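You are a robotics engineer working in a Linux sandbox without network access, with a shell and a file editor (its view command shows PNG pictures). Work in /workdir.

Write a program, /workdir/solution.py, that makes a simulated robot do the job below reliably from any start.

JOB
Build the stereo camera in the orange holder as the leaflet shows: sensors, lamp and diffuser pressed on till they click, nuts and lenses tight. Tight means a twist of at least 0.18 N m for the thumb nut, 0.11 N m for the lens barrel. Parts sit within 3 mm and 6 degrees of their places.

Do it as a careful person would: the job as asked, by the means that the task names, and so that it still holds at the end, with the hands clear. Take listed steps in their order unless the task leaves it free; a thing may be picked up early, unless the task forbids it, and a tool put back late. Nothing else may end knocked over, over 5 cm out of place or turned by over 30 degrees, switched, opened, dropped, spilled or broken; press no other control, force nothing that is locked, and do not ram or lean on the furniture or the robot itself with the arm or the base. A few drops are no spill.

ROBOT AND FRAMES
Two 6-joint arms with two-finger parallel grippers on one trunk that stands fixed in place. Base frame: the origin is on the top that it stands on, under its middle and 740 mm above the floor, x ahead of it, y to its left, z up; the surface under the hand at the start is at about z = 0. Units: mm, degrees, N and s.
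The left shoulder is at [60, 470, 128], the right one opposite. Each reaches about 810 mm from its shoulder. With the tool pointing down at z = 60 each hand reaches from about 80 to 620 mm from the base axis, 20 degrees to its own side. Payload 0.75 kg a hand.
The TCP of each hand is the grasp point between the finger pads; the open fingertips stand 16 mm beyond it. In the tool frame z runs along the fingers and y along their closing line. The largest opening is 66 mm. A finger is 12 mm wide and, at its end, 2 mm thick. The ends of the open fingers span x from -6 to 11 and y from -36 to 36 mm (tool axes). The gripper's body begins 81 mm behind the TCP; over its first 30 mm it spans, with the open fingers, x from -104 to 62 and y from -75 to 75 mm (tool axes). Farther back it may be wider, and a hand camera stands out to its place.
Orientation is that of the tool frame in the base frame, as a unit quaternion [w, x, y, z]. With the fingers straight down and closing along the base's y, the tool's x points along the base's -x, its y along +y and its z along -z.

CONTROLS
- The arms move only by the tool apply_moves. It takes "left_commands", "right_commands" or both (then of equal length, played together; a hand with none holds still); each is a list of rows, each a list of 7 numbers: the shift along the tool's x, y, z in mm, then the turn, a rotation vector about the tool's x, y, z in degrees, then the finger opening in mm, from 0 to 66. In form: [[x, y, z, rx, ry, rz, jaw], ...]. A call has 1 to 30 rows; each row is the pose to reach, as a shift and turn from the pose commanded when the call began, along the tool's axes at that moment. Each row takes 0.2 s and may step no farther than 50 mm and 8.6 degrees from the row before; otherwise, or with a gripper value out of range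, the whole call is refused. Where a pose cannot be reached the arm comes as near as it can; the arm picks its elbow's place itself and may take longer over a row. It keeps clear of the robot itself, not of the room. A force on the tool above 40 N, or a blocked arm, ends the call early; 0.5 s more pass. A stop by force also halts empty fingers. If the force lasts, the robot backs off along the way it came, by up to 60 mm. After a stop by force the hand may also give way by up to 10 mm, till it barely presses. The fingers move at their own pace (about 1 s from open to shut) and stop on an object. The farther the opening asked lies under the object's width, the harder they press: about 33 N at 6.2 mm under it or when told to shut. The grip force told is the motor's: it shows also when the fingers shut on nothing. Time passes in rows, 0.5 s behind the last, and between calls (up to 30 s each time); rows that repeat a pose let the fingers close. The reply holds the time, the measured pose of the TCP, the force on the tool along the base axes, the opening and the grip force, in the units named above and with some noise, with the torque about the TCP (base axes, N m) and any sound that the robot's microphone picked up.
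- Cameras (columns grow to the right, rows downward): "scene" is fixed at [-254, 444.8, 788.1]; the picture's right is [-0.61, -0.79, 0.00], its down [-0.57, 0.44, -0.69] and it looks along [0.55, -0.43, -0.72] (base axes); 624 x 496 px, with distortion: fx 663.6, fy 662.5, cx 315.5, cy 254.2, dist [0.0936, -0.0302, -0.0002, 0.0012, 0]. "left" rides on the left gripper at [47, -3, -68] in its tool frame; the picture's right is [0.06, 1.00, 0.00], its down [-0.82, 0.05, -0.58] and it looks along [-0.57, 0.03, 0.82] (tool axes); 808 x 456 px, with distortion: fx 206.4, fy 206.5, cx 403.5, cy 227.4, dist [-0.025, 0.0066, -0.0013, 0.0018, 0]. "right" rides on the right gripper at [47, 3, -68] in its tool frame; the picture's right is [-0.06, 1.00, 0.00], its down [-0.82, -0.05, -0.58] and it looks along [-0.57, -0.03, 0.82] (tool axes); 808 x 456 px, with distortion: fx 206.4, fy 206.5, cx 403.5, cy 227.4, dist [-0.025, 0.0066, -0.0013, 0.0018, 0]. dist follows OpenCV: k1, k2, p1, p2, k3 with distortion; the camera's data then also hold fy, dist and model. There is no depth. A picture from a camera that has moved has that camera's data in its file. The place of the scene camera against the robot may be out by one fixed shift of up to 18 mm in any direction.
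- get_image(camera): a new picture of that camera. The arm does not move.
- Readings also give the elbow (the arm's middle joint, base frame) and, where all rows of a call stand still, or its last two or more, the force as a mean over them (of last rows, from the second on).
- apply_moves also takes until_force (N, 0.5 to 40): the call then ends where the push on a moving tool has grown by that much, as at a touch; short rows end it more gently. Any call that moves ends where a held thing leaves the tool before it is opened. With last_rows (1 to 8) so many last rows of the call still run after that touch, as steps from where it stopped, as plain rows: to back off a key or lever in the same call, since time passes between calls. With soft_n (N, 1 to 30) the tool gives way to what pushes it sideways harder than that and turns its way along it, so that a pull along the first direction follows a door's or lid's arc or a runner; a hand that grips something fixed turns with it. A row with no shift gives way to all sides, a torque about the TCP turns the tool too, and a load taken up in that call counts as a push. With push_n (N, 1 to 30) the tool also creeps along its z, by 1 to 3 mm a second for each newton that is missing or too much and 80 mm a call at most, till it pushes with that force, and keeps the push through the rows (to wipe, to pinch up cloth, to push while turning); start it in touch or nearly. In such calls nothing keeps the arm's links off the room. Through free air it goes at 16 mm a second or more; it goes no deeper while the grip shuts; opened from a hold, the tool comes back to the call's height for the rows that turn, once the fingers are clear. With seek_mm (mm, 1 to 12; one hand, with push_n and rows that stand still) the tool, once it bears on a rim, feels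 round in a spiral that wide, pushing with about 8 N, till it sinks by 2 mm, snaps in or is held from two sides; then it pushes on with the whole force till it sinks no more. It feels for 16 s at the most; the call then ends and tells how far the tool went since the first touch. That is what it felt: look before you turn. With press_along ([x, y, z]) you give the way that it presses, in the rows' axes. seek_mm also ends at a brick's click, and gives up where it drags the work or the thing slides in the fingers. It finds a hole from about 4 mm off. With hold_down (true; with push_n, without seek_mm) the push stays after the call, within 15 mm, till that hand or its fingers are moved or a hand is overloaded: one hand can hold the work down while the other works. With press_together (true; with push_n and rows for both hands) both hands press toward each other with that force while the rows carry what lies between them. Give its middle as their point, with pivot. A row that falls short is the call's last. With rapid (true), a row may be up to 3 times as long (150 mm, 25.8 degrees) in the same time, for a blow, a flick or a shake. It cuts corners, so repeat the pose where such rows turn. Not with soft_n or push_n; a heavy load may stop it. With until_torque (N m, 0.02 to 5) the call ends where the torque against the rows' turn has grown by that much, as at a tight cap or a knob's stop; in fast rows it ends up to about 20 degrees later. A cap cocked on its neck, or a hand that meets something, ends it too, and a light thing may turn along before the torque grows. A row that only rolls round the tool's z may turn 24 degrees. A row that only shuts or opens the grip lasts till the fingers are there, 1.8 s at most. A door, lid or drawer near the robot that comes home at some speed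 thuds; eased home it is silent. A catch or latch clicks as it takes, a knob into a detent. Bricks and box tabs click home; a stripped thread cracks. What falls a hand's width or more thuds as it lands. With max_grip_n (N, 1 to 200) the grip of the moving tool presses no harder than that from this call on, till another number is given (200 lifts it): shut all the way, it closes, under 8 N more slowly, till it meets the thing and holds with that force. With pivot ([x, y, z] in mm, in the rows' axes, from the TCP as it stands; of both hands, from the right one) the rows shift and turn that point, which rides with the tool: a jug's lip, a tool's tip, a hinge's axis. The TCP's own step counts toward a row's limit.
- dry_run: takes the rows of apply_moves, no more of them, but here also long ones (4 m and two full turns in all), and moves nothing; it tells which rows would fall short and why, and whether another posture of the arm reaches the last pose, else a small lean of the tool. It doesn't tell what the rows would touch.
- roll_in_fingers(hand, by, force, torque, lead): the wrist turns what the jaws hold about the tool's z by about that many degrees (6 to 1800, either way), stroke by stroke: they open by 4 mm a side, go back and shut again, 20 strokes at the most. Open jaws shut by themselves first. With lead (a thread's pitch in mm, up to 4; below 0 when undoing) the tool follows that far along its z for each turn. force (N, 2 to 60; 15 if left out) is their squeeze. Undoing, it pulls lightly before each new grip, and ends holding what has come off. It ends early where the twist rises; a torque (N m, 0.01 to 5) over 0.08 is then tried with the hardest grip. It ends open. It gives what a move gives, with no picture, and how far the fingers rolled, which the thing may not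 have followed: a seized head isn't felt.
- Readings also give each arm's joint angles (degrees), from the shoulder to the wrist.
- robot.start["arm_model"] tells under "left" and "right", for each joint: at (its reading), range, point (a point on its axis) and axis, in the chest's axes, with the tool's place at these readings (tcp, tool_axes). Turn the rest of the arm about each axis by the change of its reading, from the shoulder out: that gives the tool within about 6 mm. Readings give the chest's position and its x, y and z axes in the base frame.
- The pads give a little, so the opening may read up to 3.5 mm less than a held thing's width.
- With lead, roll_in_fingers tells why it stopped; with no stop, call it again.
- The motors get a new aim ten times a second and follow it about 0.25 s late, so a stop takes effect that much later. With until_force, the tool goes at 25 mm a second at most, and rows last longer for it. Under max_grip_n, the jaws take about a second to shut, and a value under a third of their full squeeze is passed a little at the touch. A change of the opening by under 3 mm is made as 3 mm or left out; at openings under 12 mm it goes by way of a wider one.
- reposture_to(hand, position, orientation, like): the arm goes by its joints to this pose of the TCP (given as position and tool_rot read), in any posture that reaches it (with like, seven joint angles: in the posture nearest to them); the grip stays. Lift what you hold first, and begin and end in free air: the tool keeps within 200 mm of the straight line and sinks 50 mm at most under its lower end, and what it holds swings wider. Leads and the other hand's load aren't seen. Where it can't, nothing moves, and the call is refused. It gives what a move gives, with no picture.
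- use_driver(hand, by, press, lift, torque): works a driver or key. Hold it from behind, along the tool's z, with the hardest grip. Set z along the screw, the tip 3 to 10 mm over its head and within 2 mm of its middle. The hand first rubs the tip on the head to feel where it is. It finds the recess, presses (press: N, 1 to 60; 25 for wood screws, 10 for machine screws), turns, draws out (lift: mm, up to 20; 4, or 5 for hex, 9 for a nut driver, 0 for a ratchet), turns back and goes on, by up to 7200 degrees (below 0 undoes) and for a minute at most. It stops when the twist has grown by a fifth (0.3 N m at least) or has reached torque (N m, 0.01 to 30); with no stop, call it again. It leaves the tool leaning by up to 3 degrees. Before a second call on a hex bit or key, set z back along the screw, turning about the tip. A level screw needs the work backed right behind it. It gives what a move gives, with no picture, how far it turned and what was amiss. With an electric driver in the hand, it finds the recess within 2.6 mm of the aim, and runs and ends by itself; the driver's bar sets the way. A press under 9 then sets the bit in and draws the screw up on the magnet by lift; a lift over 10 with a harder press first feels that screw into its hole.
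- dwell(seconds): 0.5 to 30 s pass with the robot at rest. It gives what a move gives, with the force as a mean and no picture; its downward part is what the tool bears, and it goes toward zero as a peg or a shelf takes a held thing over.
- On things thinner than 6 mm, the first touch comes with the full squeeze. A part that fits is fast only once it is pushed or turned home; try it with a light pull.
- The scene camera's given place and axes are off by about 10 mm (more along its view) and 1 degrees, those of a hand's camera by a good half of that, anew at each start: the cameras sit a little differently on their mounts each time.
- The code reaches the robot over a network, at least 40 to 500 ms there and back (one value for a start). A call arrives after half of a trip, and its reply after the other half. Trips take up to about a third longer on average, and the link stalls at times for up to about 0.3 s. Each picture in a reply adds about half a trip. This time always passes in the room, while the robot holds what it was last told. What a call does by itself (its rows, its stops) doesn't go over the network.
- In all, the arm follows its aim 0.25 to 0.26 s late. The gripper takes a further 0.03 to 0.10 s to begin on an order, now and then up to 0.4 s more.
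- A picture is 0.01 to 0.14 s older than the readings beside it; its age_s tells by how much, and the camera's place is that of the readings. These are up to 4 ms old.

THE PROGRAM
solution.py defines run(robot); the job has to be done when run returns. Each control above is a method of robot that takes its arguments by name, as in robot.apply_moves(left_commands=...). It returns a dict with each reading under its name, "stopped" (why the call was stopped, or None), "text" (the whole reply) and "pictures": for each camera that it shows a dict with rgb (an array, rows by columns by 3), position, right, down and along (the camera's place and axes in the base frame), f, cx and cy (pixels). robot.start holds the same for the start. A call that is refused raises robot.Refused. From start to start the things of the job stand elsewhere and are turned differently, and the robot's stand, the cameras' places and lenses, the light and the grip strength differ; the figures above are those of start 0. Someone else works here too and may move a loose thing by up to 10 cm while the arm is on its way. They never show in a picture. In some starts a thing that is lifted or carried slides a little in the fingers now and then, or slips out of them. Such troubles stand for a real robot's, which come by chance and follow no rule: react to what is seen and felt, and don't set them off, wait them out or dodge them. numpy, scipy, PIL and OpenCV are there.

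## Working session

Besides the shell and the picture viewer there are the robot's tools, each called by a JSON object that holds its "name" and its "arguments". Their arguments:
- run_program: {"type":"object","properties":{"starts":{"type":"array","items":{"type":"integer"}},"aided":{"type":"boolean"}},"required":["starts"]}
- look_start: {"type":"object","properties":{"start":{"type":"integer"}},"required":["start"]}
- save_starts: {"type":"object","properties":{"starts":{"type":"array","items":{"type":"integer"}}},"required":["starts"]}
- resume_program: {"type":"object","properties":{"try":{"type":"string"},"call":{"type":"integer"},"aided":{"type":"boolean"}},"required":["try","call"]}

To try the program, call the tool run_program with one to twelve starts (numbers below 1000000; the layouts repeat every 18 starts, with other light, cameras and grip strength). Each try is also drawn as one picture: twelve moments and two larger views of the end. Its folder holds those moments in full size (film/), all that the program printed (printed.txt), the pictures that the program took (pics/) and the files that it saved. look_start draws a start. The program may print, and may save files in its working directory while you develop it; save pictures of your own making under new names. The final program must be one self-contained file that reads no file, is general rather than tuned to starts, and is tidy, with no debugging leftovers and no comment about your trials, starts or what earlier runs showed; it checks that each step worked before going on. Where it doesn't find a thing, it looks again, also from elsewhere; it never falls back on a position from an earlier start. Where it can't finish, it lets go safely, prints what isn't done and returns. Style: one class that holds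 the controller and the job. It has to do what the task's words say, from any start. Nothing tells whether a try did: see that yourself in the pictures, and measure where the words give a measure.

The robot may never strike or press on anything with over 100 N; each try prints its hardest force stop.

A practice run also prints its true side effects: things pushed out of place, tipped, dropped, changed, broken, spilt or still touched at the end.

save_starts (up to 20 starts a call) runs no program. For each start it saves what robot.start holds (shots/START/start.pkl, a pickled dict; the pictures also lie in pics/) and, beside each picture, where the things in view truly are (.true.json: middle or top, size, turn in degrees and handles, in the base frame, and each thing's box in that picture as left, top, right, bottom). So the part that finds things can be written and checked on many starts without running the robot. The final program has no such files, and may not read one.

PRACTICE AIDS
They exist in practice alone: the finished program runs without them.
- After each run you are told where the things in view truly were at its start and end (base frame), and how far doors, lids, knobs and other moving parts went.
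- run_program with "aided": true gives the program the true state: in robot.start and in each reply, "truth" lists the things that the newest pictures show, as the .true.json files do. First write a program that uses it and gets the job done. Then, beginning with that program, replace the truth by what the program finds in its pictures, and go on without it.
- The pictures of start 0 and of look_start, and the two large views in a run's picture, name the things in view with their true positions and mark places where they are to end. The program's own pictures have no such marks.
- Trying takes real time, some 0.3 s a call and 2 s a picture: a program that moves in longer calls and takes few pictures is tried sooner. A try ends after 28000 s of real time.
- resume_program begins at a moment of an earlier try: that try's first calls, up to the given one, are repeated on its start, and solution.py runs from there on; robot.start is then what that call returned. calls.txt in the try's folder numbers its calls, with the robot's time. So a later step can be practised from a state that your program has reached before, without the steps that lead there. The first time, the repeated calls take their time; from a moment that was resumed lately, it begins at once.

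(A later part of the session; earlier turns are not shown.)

{"name": "run_program", "arguments": {"starts": [72,73,74,75,76,77,78,79,80,82,83,84], "aided": true}}

```text
start 72: the program ran to its end; ended at 1066 s after 520 calls; force stops 0; side effects: none; picture: runs/038_start72/film.png
truly, at the start (base frame, mm): camera housing middle [132.0, 188.0, 24.0], turned -130.0 degrees; camera board middle [311.0, 212.0, 8.0], turned -56.0 degrees; camera cover middle [376.0, -246.0, 15.0], turned -85.0 degrees; image sensor middle [412.0, 130.0, 7.0], turned 37.0 degrees; thumb nut middle [227.0, -75.0, 6.0], turned -1.0 degrees; lens barrel middle [178.0, -365.0, 14.0], turned 51.0 degrees; image sensor middle [462.0, 266.0, 7.0], turned 33.0 degrees; thumb nut middle [227.0, -468.0, 6.0], turned -120.0 degrees; lens barrel middle [415.0, -78.0, 14.0], turned -175.0 degrees; fill lamp middle [462.0, -1.0, 11.0], turned 164.0 degrees; lamp diffuser middle [206.0, -128.0, 8.0], turned -179.0 degrees; camera leaflet middle [589.0, -20.0, 133.0], turned -90.0 degrees
truly, at the end (base frame, mm): camera housing middle [340.0, -20.0, 32.0], turned 90.0 degrees; camera cover middle [340.0, -20.0, 36.0], turned -90.0 degrees; thumb nut middle [340.0, 62.0, 51.0], turned -13.0 degrees; lens barrel middle [340.0, -56.0, 59.0], turned 8.0 degrees; thumb nut middle [340.0, -102.0, 51.0], turned -82.0 degrees; lens barrel middle [340.0, 16.0, 59.0], turned 159.0 degrees; fill lamp middle [340.0, -20.0, 55.0], turned -152.0 degrees; lamp diffuser middle [340.0, -20.0, 69.0], turned -179.0 degrees
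The camera is built.

start 73: the program ran to its end; ended at 990 s after 512 calls; force stops 0; side effects: none; picture: runs/038_start73/film.png
truly, at the start (base frame, mm): camera housing middle [47.0, 264.0, 24.0], turned -12.0 degrees; camera board middle [339.0, 405.0, 8.0], turned -62.0 degrees; camera cover middle [477.0, -189.0, 15.0], turned 112.0 degrees; image sensor middle [510.0, 521.0, 7.0], turned 117.0 degrees; thumb nut middle [275.0, 280.0, 6.0], turned 168.0 degrees; lens barrel middle [259.0, -265.0, 14.0], turned -164.0 degrees; image sensor middle [277.0, 192.0, 7.0], turned -141.0 degrees; thumb nut middle [247.0, 87.0, 6.0], turned -35.0 degrees; lens barrel middle [155.0, 132.0, 14.0], turned -11.0 degrees; fill lamp middle [237.0, -108.0, 11.0], turned -178.0 degrees; lamp diffuser middle [229.0, -26.0, 8.0], turned 26.0 degrees; camera leaflet middle [534.0, 234.0, 133.0], turned -94.0 degrees
truly, at the end (base frame, mm): camera housing middle [340.0, 130.0, 32.0], turned -90.0 degrees; camera cover middle [340.0, 130.0, 36.0], turned -90.0 degrees; thumb nut middle [340.0, 212.0, 51.0], turned 147.0 degrees; lens barrel middle [340.0, 94.0, 59.0], turned 139.0 degrees; thumb nut middle [340.0, 48.0, 51.0], turned -47.0 degrees; lens barrel middle [340.0, 166.0, 59.0], turned -38.0 degrees; fill lamp middle [340.0, 130.0, 56.0], turned 132.0 degrees; lamp diffuser middle [339.0, 130.0, 69.0], turned 38.0 degrees; camera leaflet middle [534.0, 234.0, 133.0], turned -94.0 degrees
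The camera is built.

start 74: the program ran to its end; ended at 866 s after 480 calls; force stops 0; side effects: none; picture: runs/038_start74/film.png
truly, at the start (base frame, mm): camera housing middle [101.0, 276.0, 24.0], turned -92.0 degrees; camera board middle [448.0, 355.0, 8.0], turned 4.0 degrees; camera cover middle [403.0, -389.0, 15.0], turned 142.0 degrees; image sensor middle [259.0, 91.0, 7.0], turned -145.0 degrees; lens barrel middle [172.0, -97.0, 14.0], turned -87.0 degrees; image sensor middle [374.0, 163.0, 7.0], turned 77.0 degrees; thumb nut middle [165.0, -152.0, 6.0], turned -119.0 degrees; lens barrel middle [251.0, 12.0, 14.0], turned 91.0 degrees; fill lamp middle [378.0, -214.0, 11.0], turned -160.0 degrees; lamp diffuser middle [268.0, -323.0, 8.0], turned -180.0 degrees; camera leaflet middle [571.0, -40.0, 133.0], turned -90.0 degrees
truly, at the end (base frame, mm): camera housing middle [341.0, -20.0, 32.0], turned -90.0 degrees; camera cover middle [341.0, -19.0, 36.0], turned -90.0 degrees; thumb nut middle [341.0, 62.0, 51.0], turned 148.0 degrees; lens barrel middle [341.0, 17.0, 59.0], turned -142.0 degrees; thumb nut middle [341.0, -102.0, 51.0], turned -167.0 degrees; lens barrel middle [341.0, -55.0, 59.0], turned 105.0 degrees; fill lamp middle [341.0, -19.0, 56.0], turned -102.0 degrees; lamp diffuser middle [341.0, -19.0, 69.0], turned -169.0 degrees
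The camera is built.

start 75: the program ran to its end; ended at 1000 s after 496 calls; force stops 0; side effects: none; picture: runs/038_start75/film.png
truly, at the start (base frame, mm): camera housing middle [200.0, 130.0, 24.0], turned 120.0 degrees; camera board middle [407.0, 347.0, 8.0], turned 76.0 degrees; camera cover middle [568.0, -343.0, 15.0], turned 161.0 degrees; image sensor middle [309.0, -12.0, 7.0], turned -111.0 degrees; thumb nut middle [195.0, -48.0, 6.0], turned 89.0 degrees; lens barrel middle [390.0, -172.0, 14.0], turned 3.0 degrees; image sensor middle [557.0, 274.0, 7.0], turned -71.0 degrees; thumb nut middle [332.0, -137.0, 6.0], turned -129.0 degrees; lens barrel middle [155.0, -314.0, 14.0], turned -89.0 degrees; fill lamp middle [315.0, -404.0, 11.0], turned 146.0 degrees; lamp diffuser middle [361.0, -287.0, 8.0], turned 33.0 degrees; camera leaflet middle [639.0, -20.0, 133.0], turned -90.0 degrees
truly, at the end (base frame, mm): camera housing middle [391.0, -20.0, 32.0], turned -90.0 degrees; camera cover middle [391.0, -19.0, 36.0], turned -90.0 degrees; thumb nut middle [391.0, 62.0, 51.0], turned 77.0 degrees; lens barrel middle [391.0, -55.0, 59.0], turned 12.0 degrees; thumb nut middle [390.0, -102.0, 51.0], turned -143.0 degrees; lens barrel middle [391.0, 17.0, 59.0], turned -58.0 degrees; fill lamp middle [391.0, -18.0, 56.0], turned -148.0 degrees; lamp diffuser middle [391.0, -17.0, 70.0], turned 50.0 degrees
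The camera is built.

start 76: the program ran to its end; ended at 1001 s after 521 calls; force stops 0; side effects: none; picture: runs/038_start76/film.png
truly, at the start (base frame, mm): camera housing middle [62.0, 276.0, 24.0], turned 69.0 degrees; camera board middle [333.0, 371.0, 8.0], turned -85.0 degrees; camera cover middle [404.0, -260.0, 15.0], turned 9.0 degrees; image sensor middle [239.0, 282.0, 7.0], turned -179.0 degrees; thumb nut middle [235.0, -301.0, 6.0], turned -45.0 degrees; lens barrel middle [183.0, -131.0, 14.0], turned -49.0 degrees; image sensor middle [400.0, 469.0, 7.0], turned -79.0 degrees; thumb nut middle [127.0, -80.0, 6.0], turned 73.0 degrees; lens barrel middle [175.0, 63.0, 14.0], turned -173.0 degrees; fill lamp middle [413.0, -12.0, 11.0], turned -101.0 degrees; lamp diffuser middle [357.0, -103.0, 8.0], turned 164.0 degrees; camera leaflet middle [543.0, 179.0, 133.0], turned -91.0 degrees
truly, at the end (base frame, mm): camera housing middle [291.0, 80.0, 32.0], turned 90.0 degrees; camera cover middle [291.0, 79.0, 36.0], turned -90.0 degrees; thumb nut middle [291.0, -2.0, 51.0], turned -33.0 degrees; lens barrel middle [291.0, 43.0, 59.0], turned -144.0 degrees; thumb nut middle [291.0, 162.0, 51.0], turned 70.0 degrees; lens barrel middle [291.0, 115.0, 59.0], turned 147.0 degrees; fill lamp middle [291.0, 79.0, 56.0], turned -84.0 degrees; lamp diffuser middle [291.0, 79.0, 69.0], turned 124.0 degrees; camera leaflet middle [543.0, 179.0, 133.0], turned -91.0 degrees
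The camera is built.

start 77: the program ran to its end; ended at 381 s after 185 calls; force stops 3, the hardest at 98 N; side effects: none; picture: runs/038_start77/film.png
truly, at the start (base frame, mm): camera housing middle [180.0, 341.0, 24.0], turned -16.0 degrees; camera board middle [381.0, 1.0, 8.0], turned 101.0 degrees; camera cover middle [412.0, -238.0, 15.0], turned -86.0 degrees; image sensor middle [289.0, 192.0, 7.0], turned 72.0 degrees; thumb nut middle [270.0, -108.0, 6.0], turned 8.0 degrees; lens barrel middle [212.0, -400.0, 14.0], turned -58.0 degrees; image sensor middle [152.0, 216.0, 7.0], turned 106.0 degrees; thumb nut middle [329.0, -203.0, 6.0], turned 168.0 degrees; lens barrel middle [338.0, -132.0, 14.0], turned 22.0 degrees; fill lamp middle [252.0, -234.0, 11.0], turned -119.0 degrees; lamp diffuser middle [202.0, -329.0, 8.0], turned -99.0 degrees; camera leaflet middle [536.0, 140.0, 133.0], turned -90.0 degrees
truly, at the end (base frame, mm): camera housing middle [182.0, 18.0, 16.0], turned -90.0 degrees; camera board middle [381.0, 1.0, 8.0], turned 101.0 degrees; camera cover middle [412.0, -238.0, 15.0], turned -86.0 degrees; image sensor middle [289.0, 192.0, 7.0], turned 72.0 degrees; thumb nut middle [270.0, -108.0, 6.0], turned 8.0 degrees; lens barrel middle [212.0, -400.0, 14.0], turned -58.0 degrees; image sensor middle [152.0, 216.0, 7.0], turned 106.0 degrees; thumb nut middle [329.0, -203.0, 6.0], turned 168.0 degrees; lens barrel middle [338.0, -132.0, 14.0], turned 22.0 degrees; fill lamp middle [252.0, -234.0, 11.0], turned -119.0 degrees; lamp diffuser middle [202.0, -329.0, 8.0], turned -99.0 degrees; camera leaflet middle [536.0, 140.0, 133.0], turned -90.0 degrees
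Not done: a housing is not in place; a board is not in place; a sensor is not in place; a sensor is not in place; a cover is not in place; a nut is not in place; a nut is not in place; a lens is not in place; a lens is not in place; a lamp is not in place; a diffuser is not in place.

start 78: the program ran to its end; ended at 1047 s after 473 calls; force stops 0; side effects: none; picture: runs/038_start78/film.png
truly, at the start (base frame, mm): camera housing middle [96.0, 197.0, 24.0], turned 67.0 degrees; camera board middle [312.0, 215.0, 8.0], turned -123.0 degrees; camera cover middle [497.0, -325.0, 15.0], turned 175.0 degrees; image sensor middle [504.0, 268.0, 7.0], turned -157.0 degrees; thumb nut middle [423.0, 8.0, 6.0], turned -178.0 degrees; lens barrel middle [237.0, -223.0, 14.0], turned 4.0 degrees; image sensor middle [529.0, 357.0, 7.0], turned -120.0 degrees; thumb nut middle [300.0, -338.0, 6.0], turned -153.0 degrees; lens barrel middle [445.0, -398.0, 14.0], turned -80.0 degrees; fill lamp middle [275.0, -129.0, 11.0], turned 85.0 degrees; lamp diffuser middle [271.0, -172.0, 8.0], turned 3.0 degrees; camera leaflet middle [570.0, -8.0, 133.0], turned -91.0 degrees
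truly, at the end (base frame, mm): camera housing middle [340.0, -20.0, 32.0], turned 90.0 degrees; camera cover middle [340.0, -20.0, 36.0], turned -90.0 degrees; image sensor middle [340.0, 16.0, 33.0], turned 179.0 degrees; thumb nut middle [340.0, 62.0, 51.0], turned 161.0 degrees; lens barrel middle [340.0, -56.0, 59.0], turned 57.0 degrees; thumb nut middle [340.0, -102.0, 51.0], turned -149.0 degrees; lens barrel middle [340.0, 16.0, 59.0], turned -21.0 degrees; fill lamp middle [340.0, -20.0, 56.0], turned 133.0 degrees; lamp diffuser middle [340.0, -20.0, 69.0], turned 29.0 degrees
The camera is built.

start 79: the program ran to its end; ended at 1265 s after 590 calls; force stops 0; side effects: none; picture: runs/038_start79/film.png
truly, at the start (base frame, mm): camera housing middle [199.0, 208.0, 24.0], turned -115.0 degrees; camera board middle [358.0, 399.0, 8.0], turned -126.0 degrees; camera cover middle [235.0, -4.0, 15.0], turned 133.0 degrees; image sensor middle [578.0, 352.0, 7.0], turned -36.0 degrees; thumb nut middle [399.0, -46.0, 6.0], turned -96.0 degrees; lens barrel middle [153.0, -223.0, 14.0], turned 83.0 degrees; image sensor middle [512.0, 444.0, 7.0], turned -15.0 degrees; thumb nut middle [321.0, 159.0, 6.0], turned 94.0 degrees; lens barrel middle [450.0, 98.0, 14.0], turned -44.0 degrees; fill lamp middle [436.0, -102.0, 11.0], turned -59.0 degrees; lamp diffuser middle [465.0, -321.0, 8.0], turned -148.0 degrees; camera leaflet middle [628.0, 68.0, 133.0], turned -92.0 degrees
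truly, at the end (base frame, mm): camera housing middle [390.0, 129.0, 32.0], turned -90.0 degrees; camera cover middle [391.0, 129.0, 36.0], turned 90.0 degrees; thumb nut middle [390.0, 47.0, 51.0], turned -64.0 degrees; lens barrel middle [391.0, 93.0, 59.0], turned 129.0 degrees; thumb nut middle [390.0, 211.0, 51.0], turned 87.0 degrees; lens barrel middle [391.0, 165.0, 59.0], turned -145.0 degrees; fill lamp middle [391.0, 129.0, 55.0], turned 43.0 degrees; lamp diffuser middle [391.0, 129.0, 69.0], turned -144.0 degrees
The camera is built.

start 80: the program ran to its end; ended at 1073 s after 552 calls; force stops 0; side effects: none; picture: runs/038_start80/film.png
truly, at the start (base frame, mm): camera housing middle [186.0, 291.0, 24.0], turned -11.0 degrees; camera board middle [403.0, 432.0, 8.0], turned 8.0 degrees; camera cover middle [535.0, -363.0, 15.0], turned -63.0 degrees; image sensor middle [281.0, 202.0, 7.0], turned 30.0 degrees; thumb nut middle [437.0, -181.0, 6.0], turned -22.0 degrees; lens barrel middle [465.0, -23.0, 14.0], turned -139.0 degrees; image sensor middle [327.0, 70.0, 7.0], turned 141.0 degrees; thumb nut middle [333.0, -360.0, 6.0], turned 91.0 degrees; lens barrel middle [317.0, -157.0, 14.0], turned -80.0 degrees; fill lamp middle [335.0, -66.0, 11.0], turned 151.0 degrees; lamp diffuser middle [209.0, -177.0, 8.0], turned 106.0 degrees; camera leaflet middle [614.0, 7.0, 133.0], turned -86.0 degrees
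truly, at the end (base frame, mm): camera housing middle [390.0, 30.0, 32.0], turned -90.0 degrees; camera cover middle [390.0, 29.0, 36.0], turned 90.0 degrees; thumb nut middle [390.0, 112.0, 51.0], turned 28.0 degrees; lens barrel middle [390.0, -7.0, 59.0], turned -94.0 degrees; thumb nut middle [390.0, -52.0, 51.0], turned 112.0 degrees; lens barrel middle [390.0, 65.0, 59.0], turned -90.0 degrees; fill lamp middle [390.0, 29.0, 55.0], turned 107.0 degrees; lamp diffuser middle [390.0, 29.0, 69.0], turned 50.0 degrees
The camera is built.

start 82: the program ran to its end; ended at 1036 s after 523 calls; force stops 0; side effects: none; picture: runs/038_start82/film.png
truly, at the start (base frame, mm): camera housing middle [120.0, 219.0, 24.0], turned -133.0 degrees; camera board middle [152.0, -36.0, 8.0], turned -175.0 degrees; camera cover middle [389.0, -233.0, 15.0], turned -88.0 degrees; image sensor middle [272.0, 345.0, 7.0], turned -80.0 degrees; thumb nut middle [364.0, 45.0, 6.0], turned -101.0 degrees; lens barrel middle [302.0, -354.0, 14.0], turned -41.0 degrees; image sensor middle [389.0, 219.0, 7.0], turned 11.0 degrees; thumb nut middle [289.0, -290.0, 6.0], turned -2.0 degrees; lens barrel middle [255.0, -209.0, 14.0], turned 34.0 degrees; fill lamp middle [171.0, -227.0, 11.0], turned -103.0 degrees; lamp diffuser middle [319.0, -164.0, 8.0], turned -78.0 degrees; camera leaflet middle [539.0, 30.0, 133.0], turned -90.0 degrees
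truly, at the end (base frame, mm): camera housing middle [290.0, 30.0, 32.0], turned -90.0 degrees; camera cover middle [291.0, 29.0, 36.0], turned -90.0 degrees; thumb nut middle [290.0, 112.0, 51.0], turned -134.0 degrees; lens barrel middle [291.0, -7.0, 59.0], turned 7.0 degrees; thumb nut middle [290.0, -52.0, 51.0], turned -5.0 degrees; lens barrel middle [291.0, 65.0, 59.0], turned -46.0 degrees; fill lamp middle [291.0, 29.0, 55.0], turned -152.0 degrees; lamp diffuser middle [291.0, 29.0, 69.0], turned -122.0 degrees
The camera is built.

start 83: the program ran to its end; ended at 1113 s after 554 calls; force stops 0; side effects: none; picture: runs/038_start83/film.png
truly, at the start (base frame, mm): camera housing middle [83.0, 328.0, 24.0], turned -173.0 degrees; camera board middle [260.0, 427.0, 8.0], turned 112.0 degrees; camera cover middle [391.0, -185.0, 15.0], turned -157.0 degrees; image sensor middle [375.0, 469.0, 7.0], turned -152.0 degrees; thumb nut middle [239.0, -272.0, 6.0], turned 71.0 degrees; lens barrel middle [174.0, -226.0, 14.0], turned 133.0 degrees; image sensor middle [150.0, 159.0, 7.0], turned -44.0 degrees; thumb nut middle [267.0, -29.0, 6.0], turned 50.0 degrees; lens barrel middle [140.0, 63.0, 14.0], turned 34.0 degrees; fill lamp middle [4.0, -150.0, 11.0], turned -120.0 degrees; lamp diffuser middle [155.0, -8.0, 8.0], turned -169.0 degrees; camera leaflet middle [464.0, 134.0, 133.0], turned -93.0 degrees
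truly, at the end (base frame, mm): camera housing middle [240.0, 130.0, 32.0], turned -90.0 degrees; camera cover middle [240.0, 129.0, 36.0], turned -90.0 degrees; thumb nut middle [241.0, 48.0, 51.0], turned 156.0 degrees; lens barrel middle [240.0, 93.0, 59.0], turned 97.0 degrees; thumb nut middle [240.0, 212.0, 51.0], turned 47.0 degrees; lens barrel middle [240.0, 165.0, 59.0], turned 50.0 degrees; fill lamp middle [240.0, 129.0, 56.0], turned -107.0 degrees; lamp diffuser middle [240.0, 129.0, 69.0], turned 134.0 degrees; camera leaflet middle [464.0, 134.0, 133.0], turned -93.0 degrees
The camera is built.

start 84: the program ran to its end; ended at 975 s after 490 calls; force stops 0; side effects: none; picture: runs/038_start84/film.png
truly, at the start (base frame, mm): camera housing middle [269.0, 44.0, 24.0], turned 96.0 degrees; camera board middle [391.0, 308.0, 8.0], turned 44.0 degrees; camera cover middle [555.0, -321.0, 15.0], turned -23.0 degrees; image sensor middle [473.0, 83.0, 7.0], turned -3.0 degrees; thumb nut middle [149.0, -57.0, 6.0], turned 167.0 degrees; lens barrel middle [461.0, -73.0, 14.0], turned -44.0 degrees; image sensor middle [161.0, 125.0, 7.0], turned -111.0 degrees; thumb nut middle [234.0, -440.0, 6.0], turned 152.0 degrees; lens barrel middle [178.0, -246.0, 14.0], turned -63.0 degrees; fill lamp middle [374.0, -326.0, 11.0], turned 55.0 degrees; lamp diffuser middle [386.0, -178.0, 8.0], turned 157.0 degrees; camera leaflet middle [612.0, 43.0, 133.0], turned -92.0 degrees
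truly, at the end (base frame, mm): camera housing middle [390.0, -20.0, 32.0], turned 90.0 degrees; camera cover middle [390.0, -20.0, 36.0], turned 90.0 degrees; thumb nut middle [390.0, 62.0, 51.0], turned 173.0 degrees; lens barrel middle [390.0, -56.0, 59.0], turned -7.0 degrees; thumb nut middle [390.0, -102.0, 51.0], turned 160.0 degrees; lens barrel middle [390.0, 16.0, 59.0], turned -11.0 degrees; fill lamp middle [390.0, -20.0, 55.0], turned 120.0 degrees; lamp diffuser middle [390.0, -20.0, 69.0], turned 163.0 degrees
The camera is built.
```

```bash
cd /workdir; ls runs | tail -15; ls runs/038_start77; wc -l src/*.py; cat runs/038_start77/log.txt | head -150
```

```text
035_start9
036_start14
037_start14
038_start72
038_start73
038_start74
038_start75
038_start76
038_start77
038_start78
038_start79
038_start80
038_start82
038_start83
038_start84
14.pkl
calls.txt
film
film.png
fit0000.pkl
fit0008.pkl
fit0010.pkl
fit0017.pkl
fit0019.pkl
fit0021.pkl
fit0027.pkl
fit0034.pkl
fit0036.pkl
fit0041.pkl
fit0047.pkl
fit0049.pkl
fit0053.pkl
fit0055.pkl
fit0065.pkl
fit0067.pkl
fit0073.pkl
fit0075.pkl
fit0090.pkl
fit0092.pkl
fit0106.pkl
fit0108.pkl
fit0147.pkl
fit0149.pkl
fit0155.pkl
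fit0165.pkl
fit0167.pkl
fit0175.pkl
fit0181.pkl
log.txt
moves.pkl
pics
printed.txt
solution.py
  210 src/a_geometry.py
  174 src/b_shapes.py
  251 src/c_vision.py
  219 src/d_estimate.py
  170 src/e_motion.py
  158 src/f_find.py
   91 src/g_pick.py
  106 src/h_place.py
  113 src/i_fix.py
  146 src/j_job.py
 1638 total
0 0s   fit l 1.00 d [ 7.1  3.4  0.6  1.2 -2.4  0.4] hold:1.00
0 0s   fit r 0.97 d [ 4.4  3.2  0.9  0.7 -0.9 -0.2] hold:0.97
2 5s travel l [440. 300. 230.] gap [-0.3 -0.6 -1.   0.1  0.2 -0. ] -> True 
5 9s travel r [ 440. -300.  230.] gap [ 2.3 -0.7  1.2  0.1 -0.2 -0.1] -> True 
7 13s travel l [250. 230. 250.] gap [ 0.4 -0.2 -0.4  0.1  0.2 -0.1] -> True 
8 13s   fit l 0.99 d [ 0.5 -0.3  1.   0.2 -0.1 -0.2] hold:0.99
9 17s travel r [ 250. -230.  250.] gap [ 0.4  0.  -0.3  0.1  0.1  0.2] -> True 
10 17s   fit r 0.94 d [-2.4 -1.6 -2.   0.1  0.1 -0.3] hold:0.94
11 21s travel l [ 50. 240. 250.] gap [-0.2  0.2 -0.2 -0.3 -0.2  0.2] -> True 
13 26s travel r [  50. -240.  250.] gap [ 0.3 -1.1 -0.8  0.   0.   0.1] -> True 
14 26s survey  -> True 
14 26s MARK task 0 housing
15 34s travel r [ 230. -400.  190.] gap [-0.2  0.6  0.7 -0.   0.  -0.2] -> True 
16 38s travel l [171. 342. 170.] gap [-0.6  0.4  0.7 -0.1  0.2  0.2] -> True 
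17 38s   fit l 0.73 d [-0.1  0.2  0.1  0.1  0.1  0. ] hold:0.91 hous:0.68
17 38s inspect l housing [180.7 342.2  -0.   -0.   -0.  163.8] -> True 
18 41s travel l [166. 342. 170.] gap [-0.7 -0.9  1.1 -0.  -0.2 -0. ] -> True 
19 41s   fit l 0.69 d [-0.  -0.   0.1  0.   0.1  0. ] hold:0.87 hous:0.65
19 41s inspect l housing [180.3 342.1  -0.   -0.   -0.  163.9] -> True 
20 44s travel l [189. 340.  43.] gap [-1.   2.7  0.1  0.2  0.1  0. ] -> True 
21 44s   fit l 0.69 d [ 0.7 -0.5 -0.8  0.   0.  -0. ] hold:0.42 hous:0.68
25 53s pick l housing [ -8.5   0.   18.6 -34.4  -0.  176.7] grip54/9 -> True F[ 1. -5. -6.] w53.5 g33.3
26 59s travel l [180.  -9.  54.] gap [-0.9 -0.6 -2.3  0.   0.1 -0.2] -> True 
27 59s   fit l 0.37 d [ 0.6 -0.1  0.4  0.  -0.  -0. ] hold:0.97 hous:0.24
27 59s   fit l 0.37 d [ 0.6 -0.1  0.4  0.  -0.  -0. ] hold:0.97 hous:0.24
27 59s   SLID True [ 0.  0. -0. -0.  0.  0.] w 53.8
30 66s bear_down l 4 -> 10.2 F[  5. -19.   6.] w53.5 g32.7
32 70s leave_behind l -> None F[ 2. -8.  0.] w65.5 g0.1
32 70s put_down l -> None F[ 2. -8.  0.] w65.5 g0.1
32 70s bring_near  housing [179.2   0.4   0.    0.    0.   89.9] -> None 
33 72s travel l [179.  15. 170.] gap [-1.  -0.   1.1 -0.1  0.   0.2] -> True 
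34 72s   fit l 0.86 d [ 0.9 -0.2 -0.2  0.  -0.  -0. ] hold:1.00 hous:0.81
34 72s inspect l housing [180.7  -0.3   0.   -0.    0.   90.2] -> True 
35 75s travel l [181.  -3.  43.] gap [-0.1 -1.1 -1.9 -0.1 -0.   0.2] -> True 
36 75s   fit l 0.73 d [ 0.2 -0.1  0.4  0.   0.1  0. ] hold:1.00 hous:0.67
40 84s pick l housing [ -3.2   0.   20.3   0.1  -0.  180. ] grip54/1 -> True F[-1.  3. -3.] w53.5 g31.5
41 84s   fit l 0.68 d [ 0.   0.  -0.1  0.  -0.   0. ] hold:1.00 hous:0.62
41 84s   fit l 0.77 d [ 0. -0.  0. -0. -0.  0.] hold:1.00 hous:0.72
41 84s   SLID True [-0.3  0.2  2.7  0.7 -0.2  0.1] w 53.5
42 88s    * apply_moves stopped in row 10 (left hand): the held thing left the tool; the commanded pose is now the measured one {}
42 88s travel l [292.  28.  65.] gap [  2.5   0.5 -48.8  -0.4  -0.2   0.3] -> False 
42 88s install l housing [  -3.     0.5   23.     0.2   -1.1 -179.9] holder [292.9  30.7   0.    0.   -0.   90.2] [0. 0. 8.] gap [-289.8  -27.1 -105.8 -127.3 -127.2   -1.3] -> False F[-1.  3. -0.] w0.0 g26.0
44 92s leave_behind l -> None F[ 0. -1. -0.] w65.5 g0.1
46 95s travel l [290.  -5. 170.] gap [-0.4  1.   1.1  0.   0.1 -0. ] -> True 
47 95s   fit l 0.58 d [ 0.5 -0.1 -0.  -0.1 -0.1  0. ] hold:0.99 hous:0.32
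48 98s travel l [290. 110. 210.] gap [-0.3 -1.4  0.2  0.1  0.2  0. ] -> True 
49 98s   fit l 0.59 d [-0.  -0.   0.1 -0.  -0.1  0. ] hold:0.98 hous:0.27
49 98s inspect l housing None -> False 
49 98s bring_near  housing None -> None 
50 102s travel l [300.  90. 210.] gap [ 1.   0.3  0.   0.  -0.  -0. ] -> True 
52 105s travel l [223. -28. 170.] gap [-1.8  0.6 -1.7  0.2  0.  -0.1] -> True 
53 105s   fit l 0.60 d [-0.  -0.3 -0.1 -0.2 -0.  -0. ] hold:1.00 hous:0.24
54 109s travel l [156.  76. 210.] gap [-0.3  2.3  1.  -0.1  0.   0. ] -> True 
55 109s   fit l 0.51 d [-0.3  0.1 -0.1  0.1  0.1  0. ] hold:0.96 hous:0.14
55 109s inspect l housing None -> False 
56 112s travel l [170. 120. 210.] gap [ 1.6 -0.5  0.1 -0.1  0.1  0.1] -> True 
58 115s travel l [300.  90. 210.] gap [-0.1 -1.2  0.5 -0.1  0.1 -0.1] -> True 
60 118s travel l [250. 230. 250.] gap [ 0.9 -0.9  1.8 -0.1 -0.2 -0. ] -> True 
62 123s travel l [400. 220. 220.] gap [-1.4  0.2  1.  -0.3  0.2  0.1] -> True 
64 127s travel l [194.  -7. 170.] gap [-0.6 -0.3 -1.2  0.1  0.2 -0.1] -> True 
65 127s   fit l 0.55 d [ 0.2 -0.1 -0.2 -0.1 -0.   0. ] hold:1.00 hous:0.19
66 130s travel l [156.  73. 210.] gap [-0.4  0.9  0.2  0.1  0.1  0.1] -> True 
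67 130s   fit l 0.52 d [-0.  -0.3 -0.  -0.  -0.  -0. ] hold:0.98 hous:0.15
67 130s inspect l housing None -> False 
68 133s travel l [170. 120. 210.] gap [ 0.2 -0.5 -1.3  0.1  0.1 -0.1] -> True 
70 136s travel l [300.  90. 210.] gap [ 0.7  1.  -0.8 -0.1 -0.  -0. ] -> True 
72 140s travel l [222. -48. 170.] gap [ 2.7  0.3 -4.6  0.2  0.1  0. ] -> True 
73 140s   fit l 0.56 d [ 0.  -0.3 -0.1 -0.2 -0.   0. ] hold:0.99 hous:0.19
74 144s travel l [192.  50. 210.] gap [-1.9 -2.   0.5 -0.2 -0.1  0.2] -> True 
75 144s   fit l 0.52 d [-0.1 -0.2  0.   0.  -0.   0. ] hold:1.00 hous:0.19
75 144s inspect l housing None -> False 
76 149s travel l [230. 400. 190.] gap [0.9 0.3 0.4 0.1 0.2 0.2] -> True 
77 153s travel r [ 170. -120.  210.] gap [-0.8  0.7 -0.5  0.  -0.3 -0.1] -> True 
79 156s travel r [300. -90. 210.] gap [-2.8  0.4  0.1  0.   0.  -0.1] -> True 
81 160s travel r [ 250. -230.  250.] gap [-0.8 -1.3 -0.8  0.   0.1 -0.1] -> True 
83 164s travel r [  50. -240.  250.] gap [ 0.  -0.4  0.6 -0.  -0.2 -0.1] -> True 
86 172s travel r [ 400. -220.  220.] gap [-1.8 -0.6 -0.2  0.3 -0.   0.1] -> True 
88 176s travel r [ 230. -400.  190.] gap [-0.   1.3  0.8 -0.1  0.3 -0. ] -> True 
89 181s travel l [208.  31. 170.] gap [ 0.2 -1.7  0.4 -0.4  0.1  0. ] -> True 
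90 181s   fit l 0.50 d [ 0.1 -0.2 -0.  -0.1  0.   0. ] hold:1.00 hous:0.24
91 186s travel l [133. 100. 210.] gap [-0.9 -0.3 -1.3 -0.   0.  -0.2] -> True 
92 186s   fit l 0.53 d [-0.4  0.3 -0.   0.1 -0.   0. ] hold:0.96 hous:0.18
92 186s inspect l housing None -> False 
93 189s travel l [170. 120. 210.] gap [ 0.6 -0.7  0.2  0.   0.   0.1] -> True 
95 192s travel l [300.  90. 210.] gap [ 0.9 -0.5  0.1 -0.   0.   0. ] -> True 
97 195s travel l [250. 230. 250.] gap [ 1.7  0.6 -1.3 -0.2 -0.1  0.1] -> True 
99 200s travel l [ 50. 240. 250.] gap [-0.4 -1.6  0.9  0.  -0.   0.1] -> True 
101 205s travel l [ 20. 290. 210.] gap [ 1.   0.8 -0.4  0.  -0.1 -0.1] -> True 
103 210s travel l [400. 220. 220.] gap [-1.1 -0.5  0.7 -0.3 -0.2  0.1] -> True 
105 215s travel l [193. -25. 170.] gap [-0.7  0.4 -1.6  0.1 -0.2 -0.1] -> True 
106 215s   fit l 0.61 d [ 0.2  0.  -0.1 -0.1  0.   0.1] hold:1.00 hous:0.24
107 218s travel l [176.  85. 210.] gap [-1.8  1.4 -0.8 -0.   0.2 -0.2] -> True 
108 218s   fit l 0.48 d [-0.  -0.3 -0.1 -0.  -0.   0. ] hold:1.00 hous:0.13
108 218s inspect l housing None -> False 
109 221s travel l [170. 120. 210.] gap [-0.   0.6  0.9  0.1  0.1  0. ] -> True 
111 224s travel l [300.  90. 210.] gap [-0.5 -0.3  0.7 -0.2 -0.1  0.1] -> True 
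113 228s travel l [250. 230. 250.] gap [-0.5 -0.1  0.6  0.1 -0.   0.1] -> True 
115 232s travel l [400. 220. 220.] gap [ 1.2 -1.6 -1.8  0.1  0.2  0. ] -> True 
118 240s travel l [ 50. 240. 250.] gap [ 0.8  1.7  0.  -0.2 -0.2  0.2] -> True 
120 245s travel l [ 20. 290. 210.] gap [-1.2  1.3 -1.3  0.   0.1  0.1] -> True 
122 252s travel l [330. 330. 210.] gap [ 1.5  0.1 -1.   0.2  0.1 -0.1] -> True 
124 257s travel l [440. 300. 230.] gap [-1.1  0.1 -0.5 -0.   0.2 -0.1] -> True 
126 260s travel l [270. 450. 210.] gap [-0.4 -1.8 -1.5  0.1  0.1  0.2] -> True 
128 264s travel l [470. 440. 210.] gap [ 1.5 -2.5 -1.5 -0.2  0.3 -0.1] -> True 
130 268s travel l [230. 400. 190.] gap [0.3 0.7 0.9 0.1 0.1 0.2] -> True 
131 272s travel r [ 170. -120.  210.] gap [-0.4  0.9  0.2  0.3  0.1 -0.2] -> True 
133 275s travel r [300. -90. 210.] gap [ 0.8  0.   0.2  0.1 -0.2 -0.1] -> True 
135 278s travel r [ 250. -230.  250.] gap [-1.3  0.5  0.4  0.1 -0.  -0.1] -> True 
137 283s travel r [ 400. -220.  220.] gap [-1.5 -0.6 -0.7  0.1  0.  -0. ] -> True 
140 291s travel r [  50. -240.  250.] gap [-0.8  2.5  0.  -0.1 -0.2 -0.2] -> True 
142 296s travel r [  20. -290.  210.] gap [-0.1  0.2 -0.6 -0.1  0.  -0.2] -> True 
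144 303s travel r [ 330. -330.  210.] gap [ 1.  -0.9  1.  -0.1  0.1 -0.2] -> True 
146 308s travel r [ 519. -676.  170.] gap [-0.2 -2.9 -2.7  0.3  0.  -0.1] -> True 
147 308s   fit r 0.26 d [-1.   1.3  1.2 -0.   0.  -0. ] hous:0.26
148 311s travel r [ 498. -562.  210.] gap [-4.6 -0.5 -2.3  0.1  0.1 -0.1] -> True 
149 311s   fit r 0.22 d [-0.8  0.1  0.3 -0.   0.  -0. ] hous:0.22
149 311s inspect r housing None -> False 
149 311s bring_near  housing None -> None 
150 315s travel r [ 470. -440.  210.] gap [-0.8 -1.1 -0.2 -0.  -0.1  0. ] -> True 
152 318s    * apply_moves stopped in row 7 (right hand): the force on the tool passed its limit at 40 N (the readings are from after the {}
152 318s travel r [ 564. -250.  170.] gap [ 23.5  97.5 -31.9   0.4  -0.2   2.4] -> False 
154 322s travel r [ 514. -196.  210.] gap [-0.5 -0.6 -0.4 -0.1 -0.   0.3] -> True 
155 322s   fit r 0.18 d [-0.  0. -0.  0.  0. -0.] hous:0.18
155 322s inspect r housing None -> False 
155 322s bring_near  housing None -> None 
156 325s travel r [ 440. -300.  230.] gap [ 0.2 -0.3 -1.4 -0.   0.2  0.1] -> True 
158 329s travel r [ 400. -220.  220.] gap [ 0.9 -0.1  0.7 -0.  -0.1 -0.1] -> True 
160 333s travel r [ 470. -440.  210.] gap [ 0.9 -1.5 -0.3  0.   0.1  0. ] -> True 
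162 339s travel r [ 330. -330.  210.] gap [-1.2  0.5 -1.  -0.1  0.1  0. ] -> True 
164 344s travel r [ 492. -676.  170.] gap [ 0.5 -0.3 -1.9  0.   0.1  0.1] -> True 
165 344s   fit r 0.26 d [-0.5  0.8  0.6 -0.   0.  -0. ] hous:0.26
166 348s travel r [ 472. -562.  210.] gap [-2.5 -1.7  0.1 -0.   0.2  0.2] -> True 
167 348s   fit r 0.17 d [-0.2 -0.1 -0.   0.  -0.  -0. ] hous:0.17
167 348s inspect r housing None -> False 
167 348s bring_near  housing None -> None 
168 352s travel r [ 470. -440.  210.] gap [ 1.1 -0.1  0.9 -0.1 -0.   0.2] -> True 
170 355s travel r [ 270. -450.  210.] gap [ 0.5 -1.5 -0.1 -0.  -0.1  0. ] -> True 
172 359s    * apply_moves stopped in row 12 (right hand): the force on the tool passed its limit at 98 N (the readings are from after th {}
172 359s travel r [ 582. -637.  170.] gap [ 46.  -59.3 -54.4   0.   -1.1  -2.6] -> False 
174 362s travel r [ 486. -646.  210.] gap [ 1.1 -0.3 -1.7  0.2 -0.1 -0.1] -> True 
175 362s   fit r 0.15 d [-0.4 -0.3 -0.2  0.  -0.  -0. ] hous:0.15
175 362s inspect r housing None -> False 
175 362s bring_near  housing None -> None 
176 366s travel r [ 470. -440.  210.] gap [-1.3  0.1 -0.5  0.   0.2  0.3] -> True 
178 369s    * apply_moves stopped in row 8 (right hand): the force on the tool passed its limit at 56 N (the readings are from after the {}
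178 369s travel r [ 555. -230.  170.] gap [ 10.8  87.6 -30.8   0.5  -0.5   9.6] -> False 
180 373s travel r [ 499. -174.  210.] gap [-0.7 -2.5  8.6  0.5 -0.7  0.2] -> True 
181 373s   fit r 0.18 d [ 0. -0. -0.  0.  0. -0.] hous:0.18
181 373s inspect r housing None -> False 
181 373s bring_near  housing None -> None 
```

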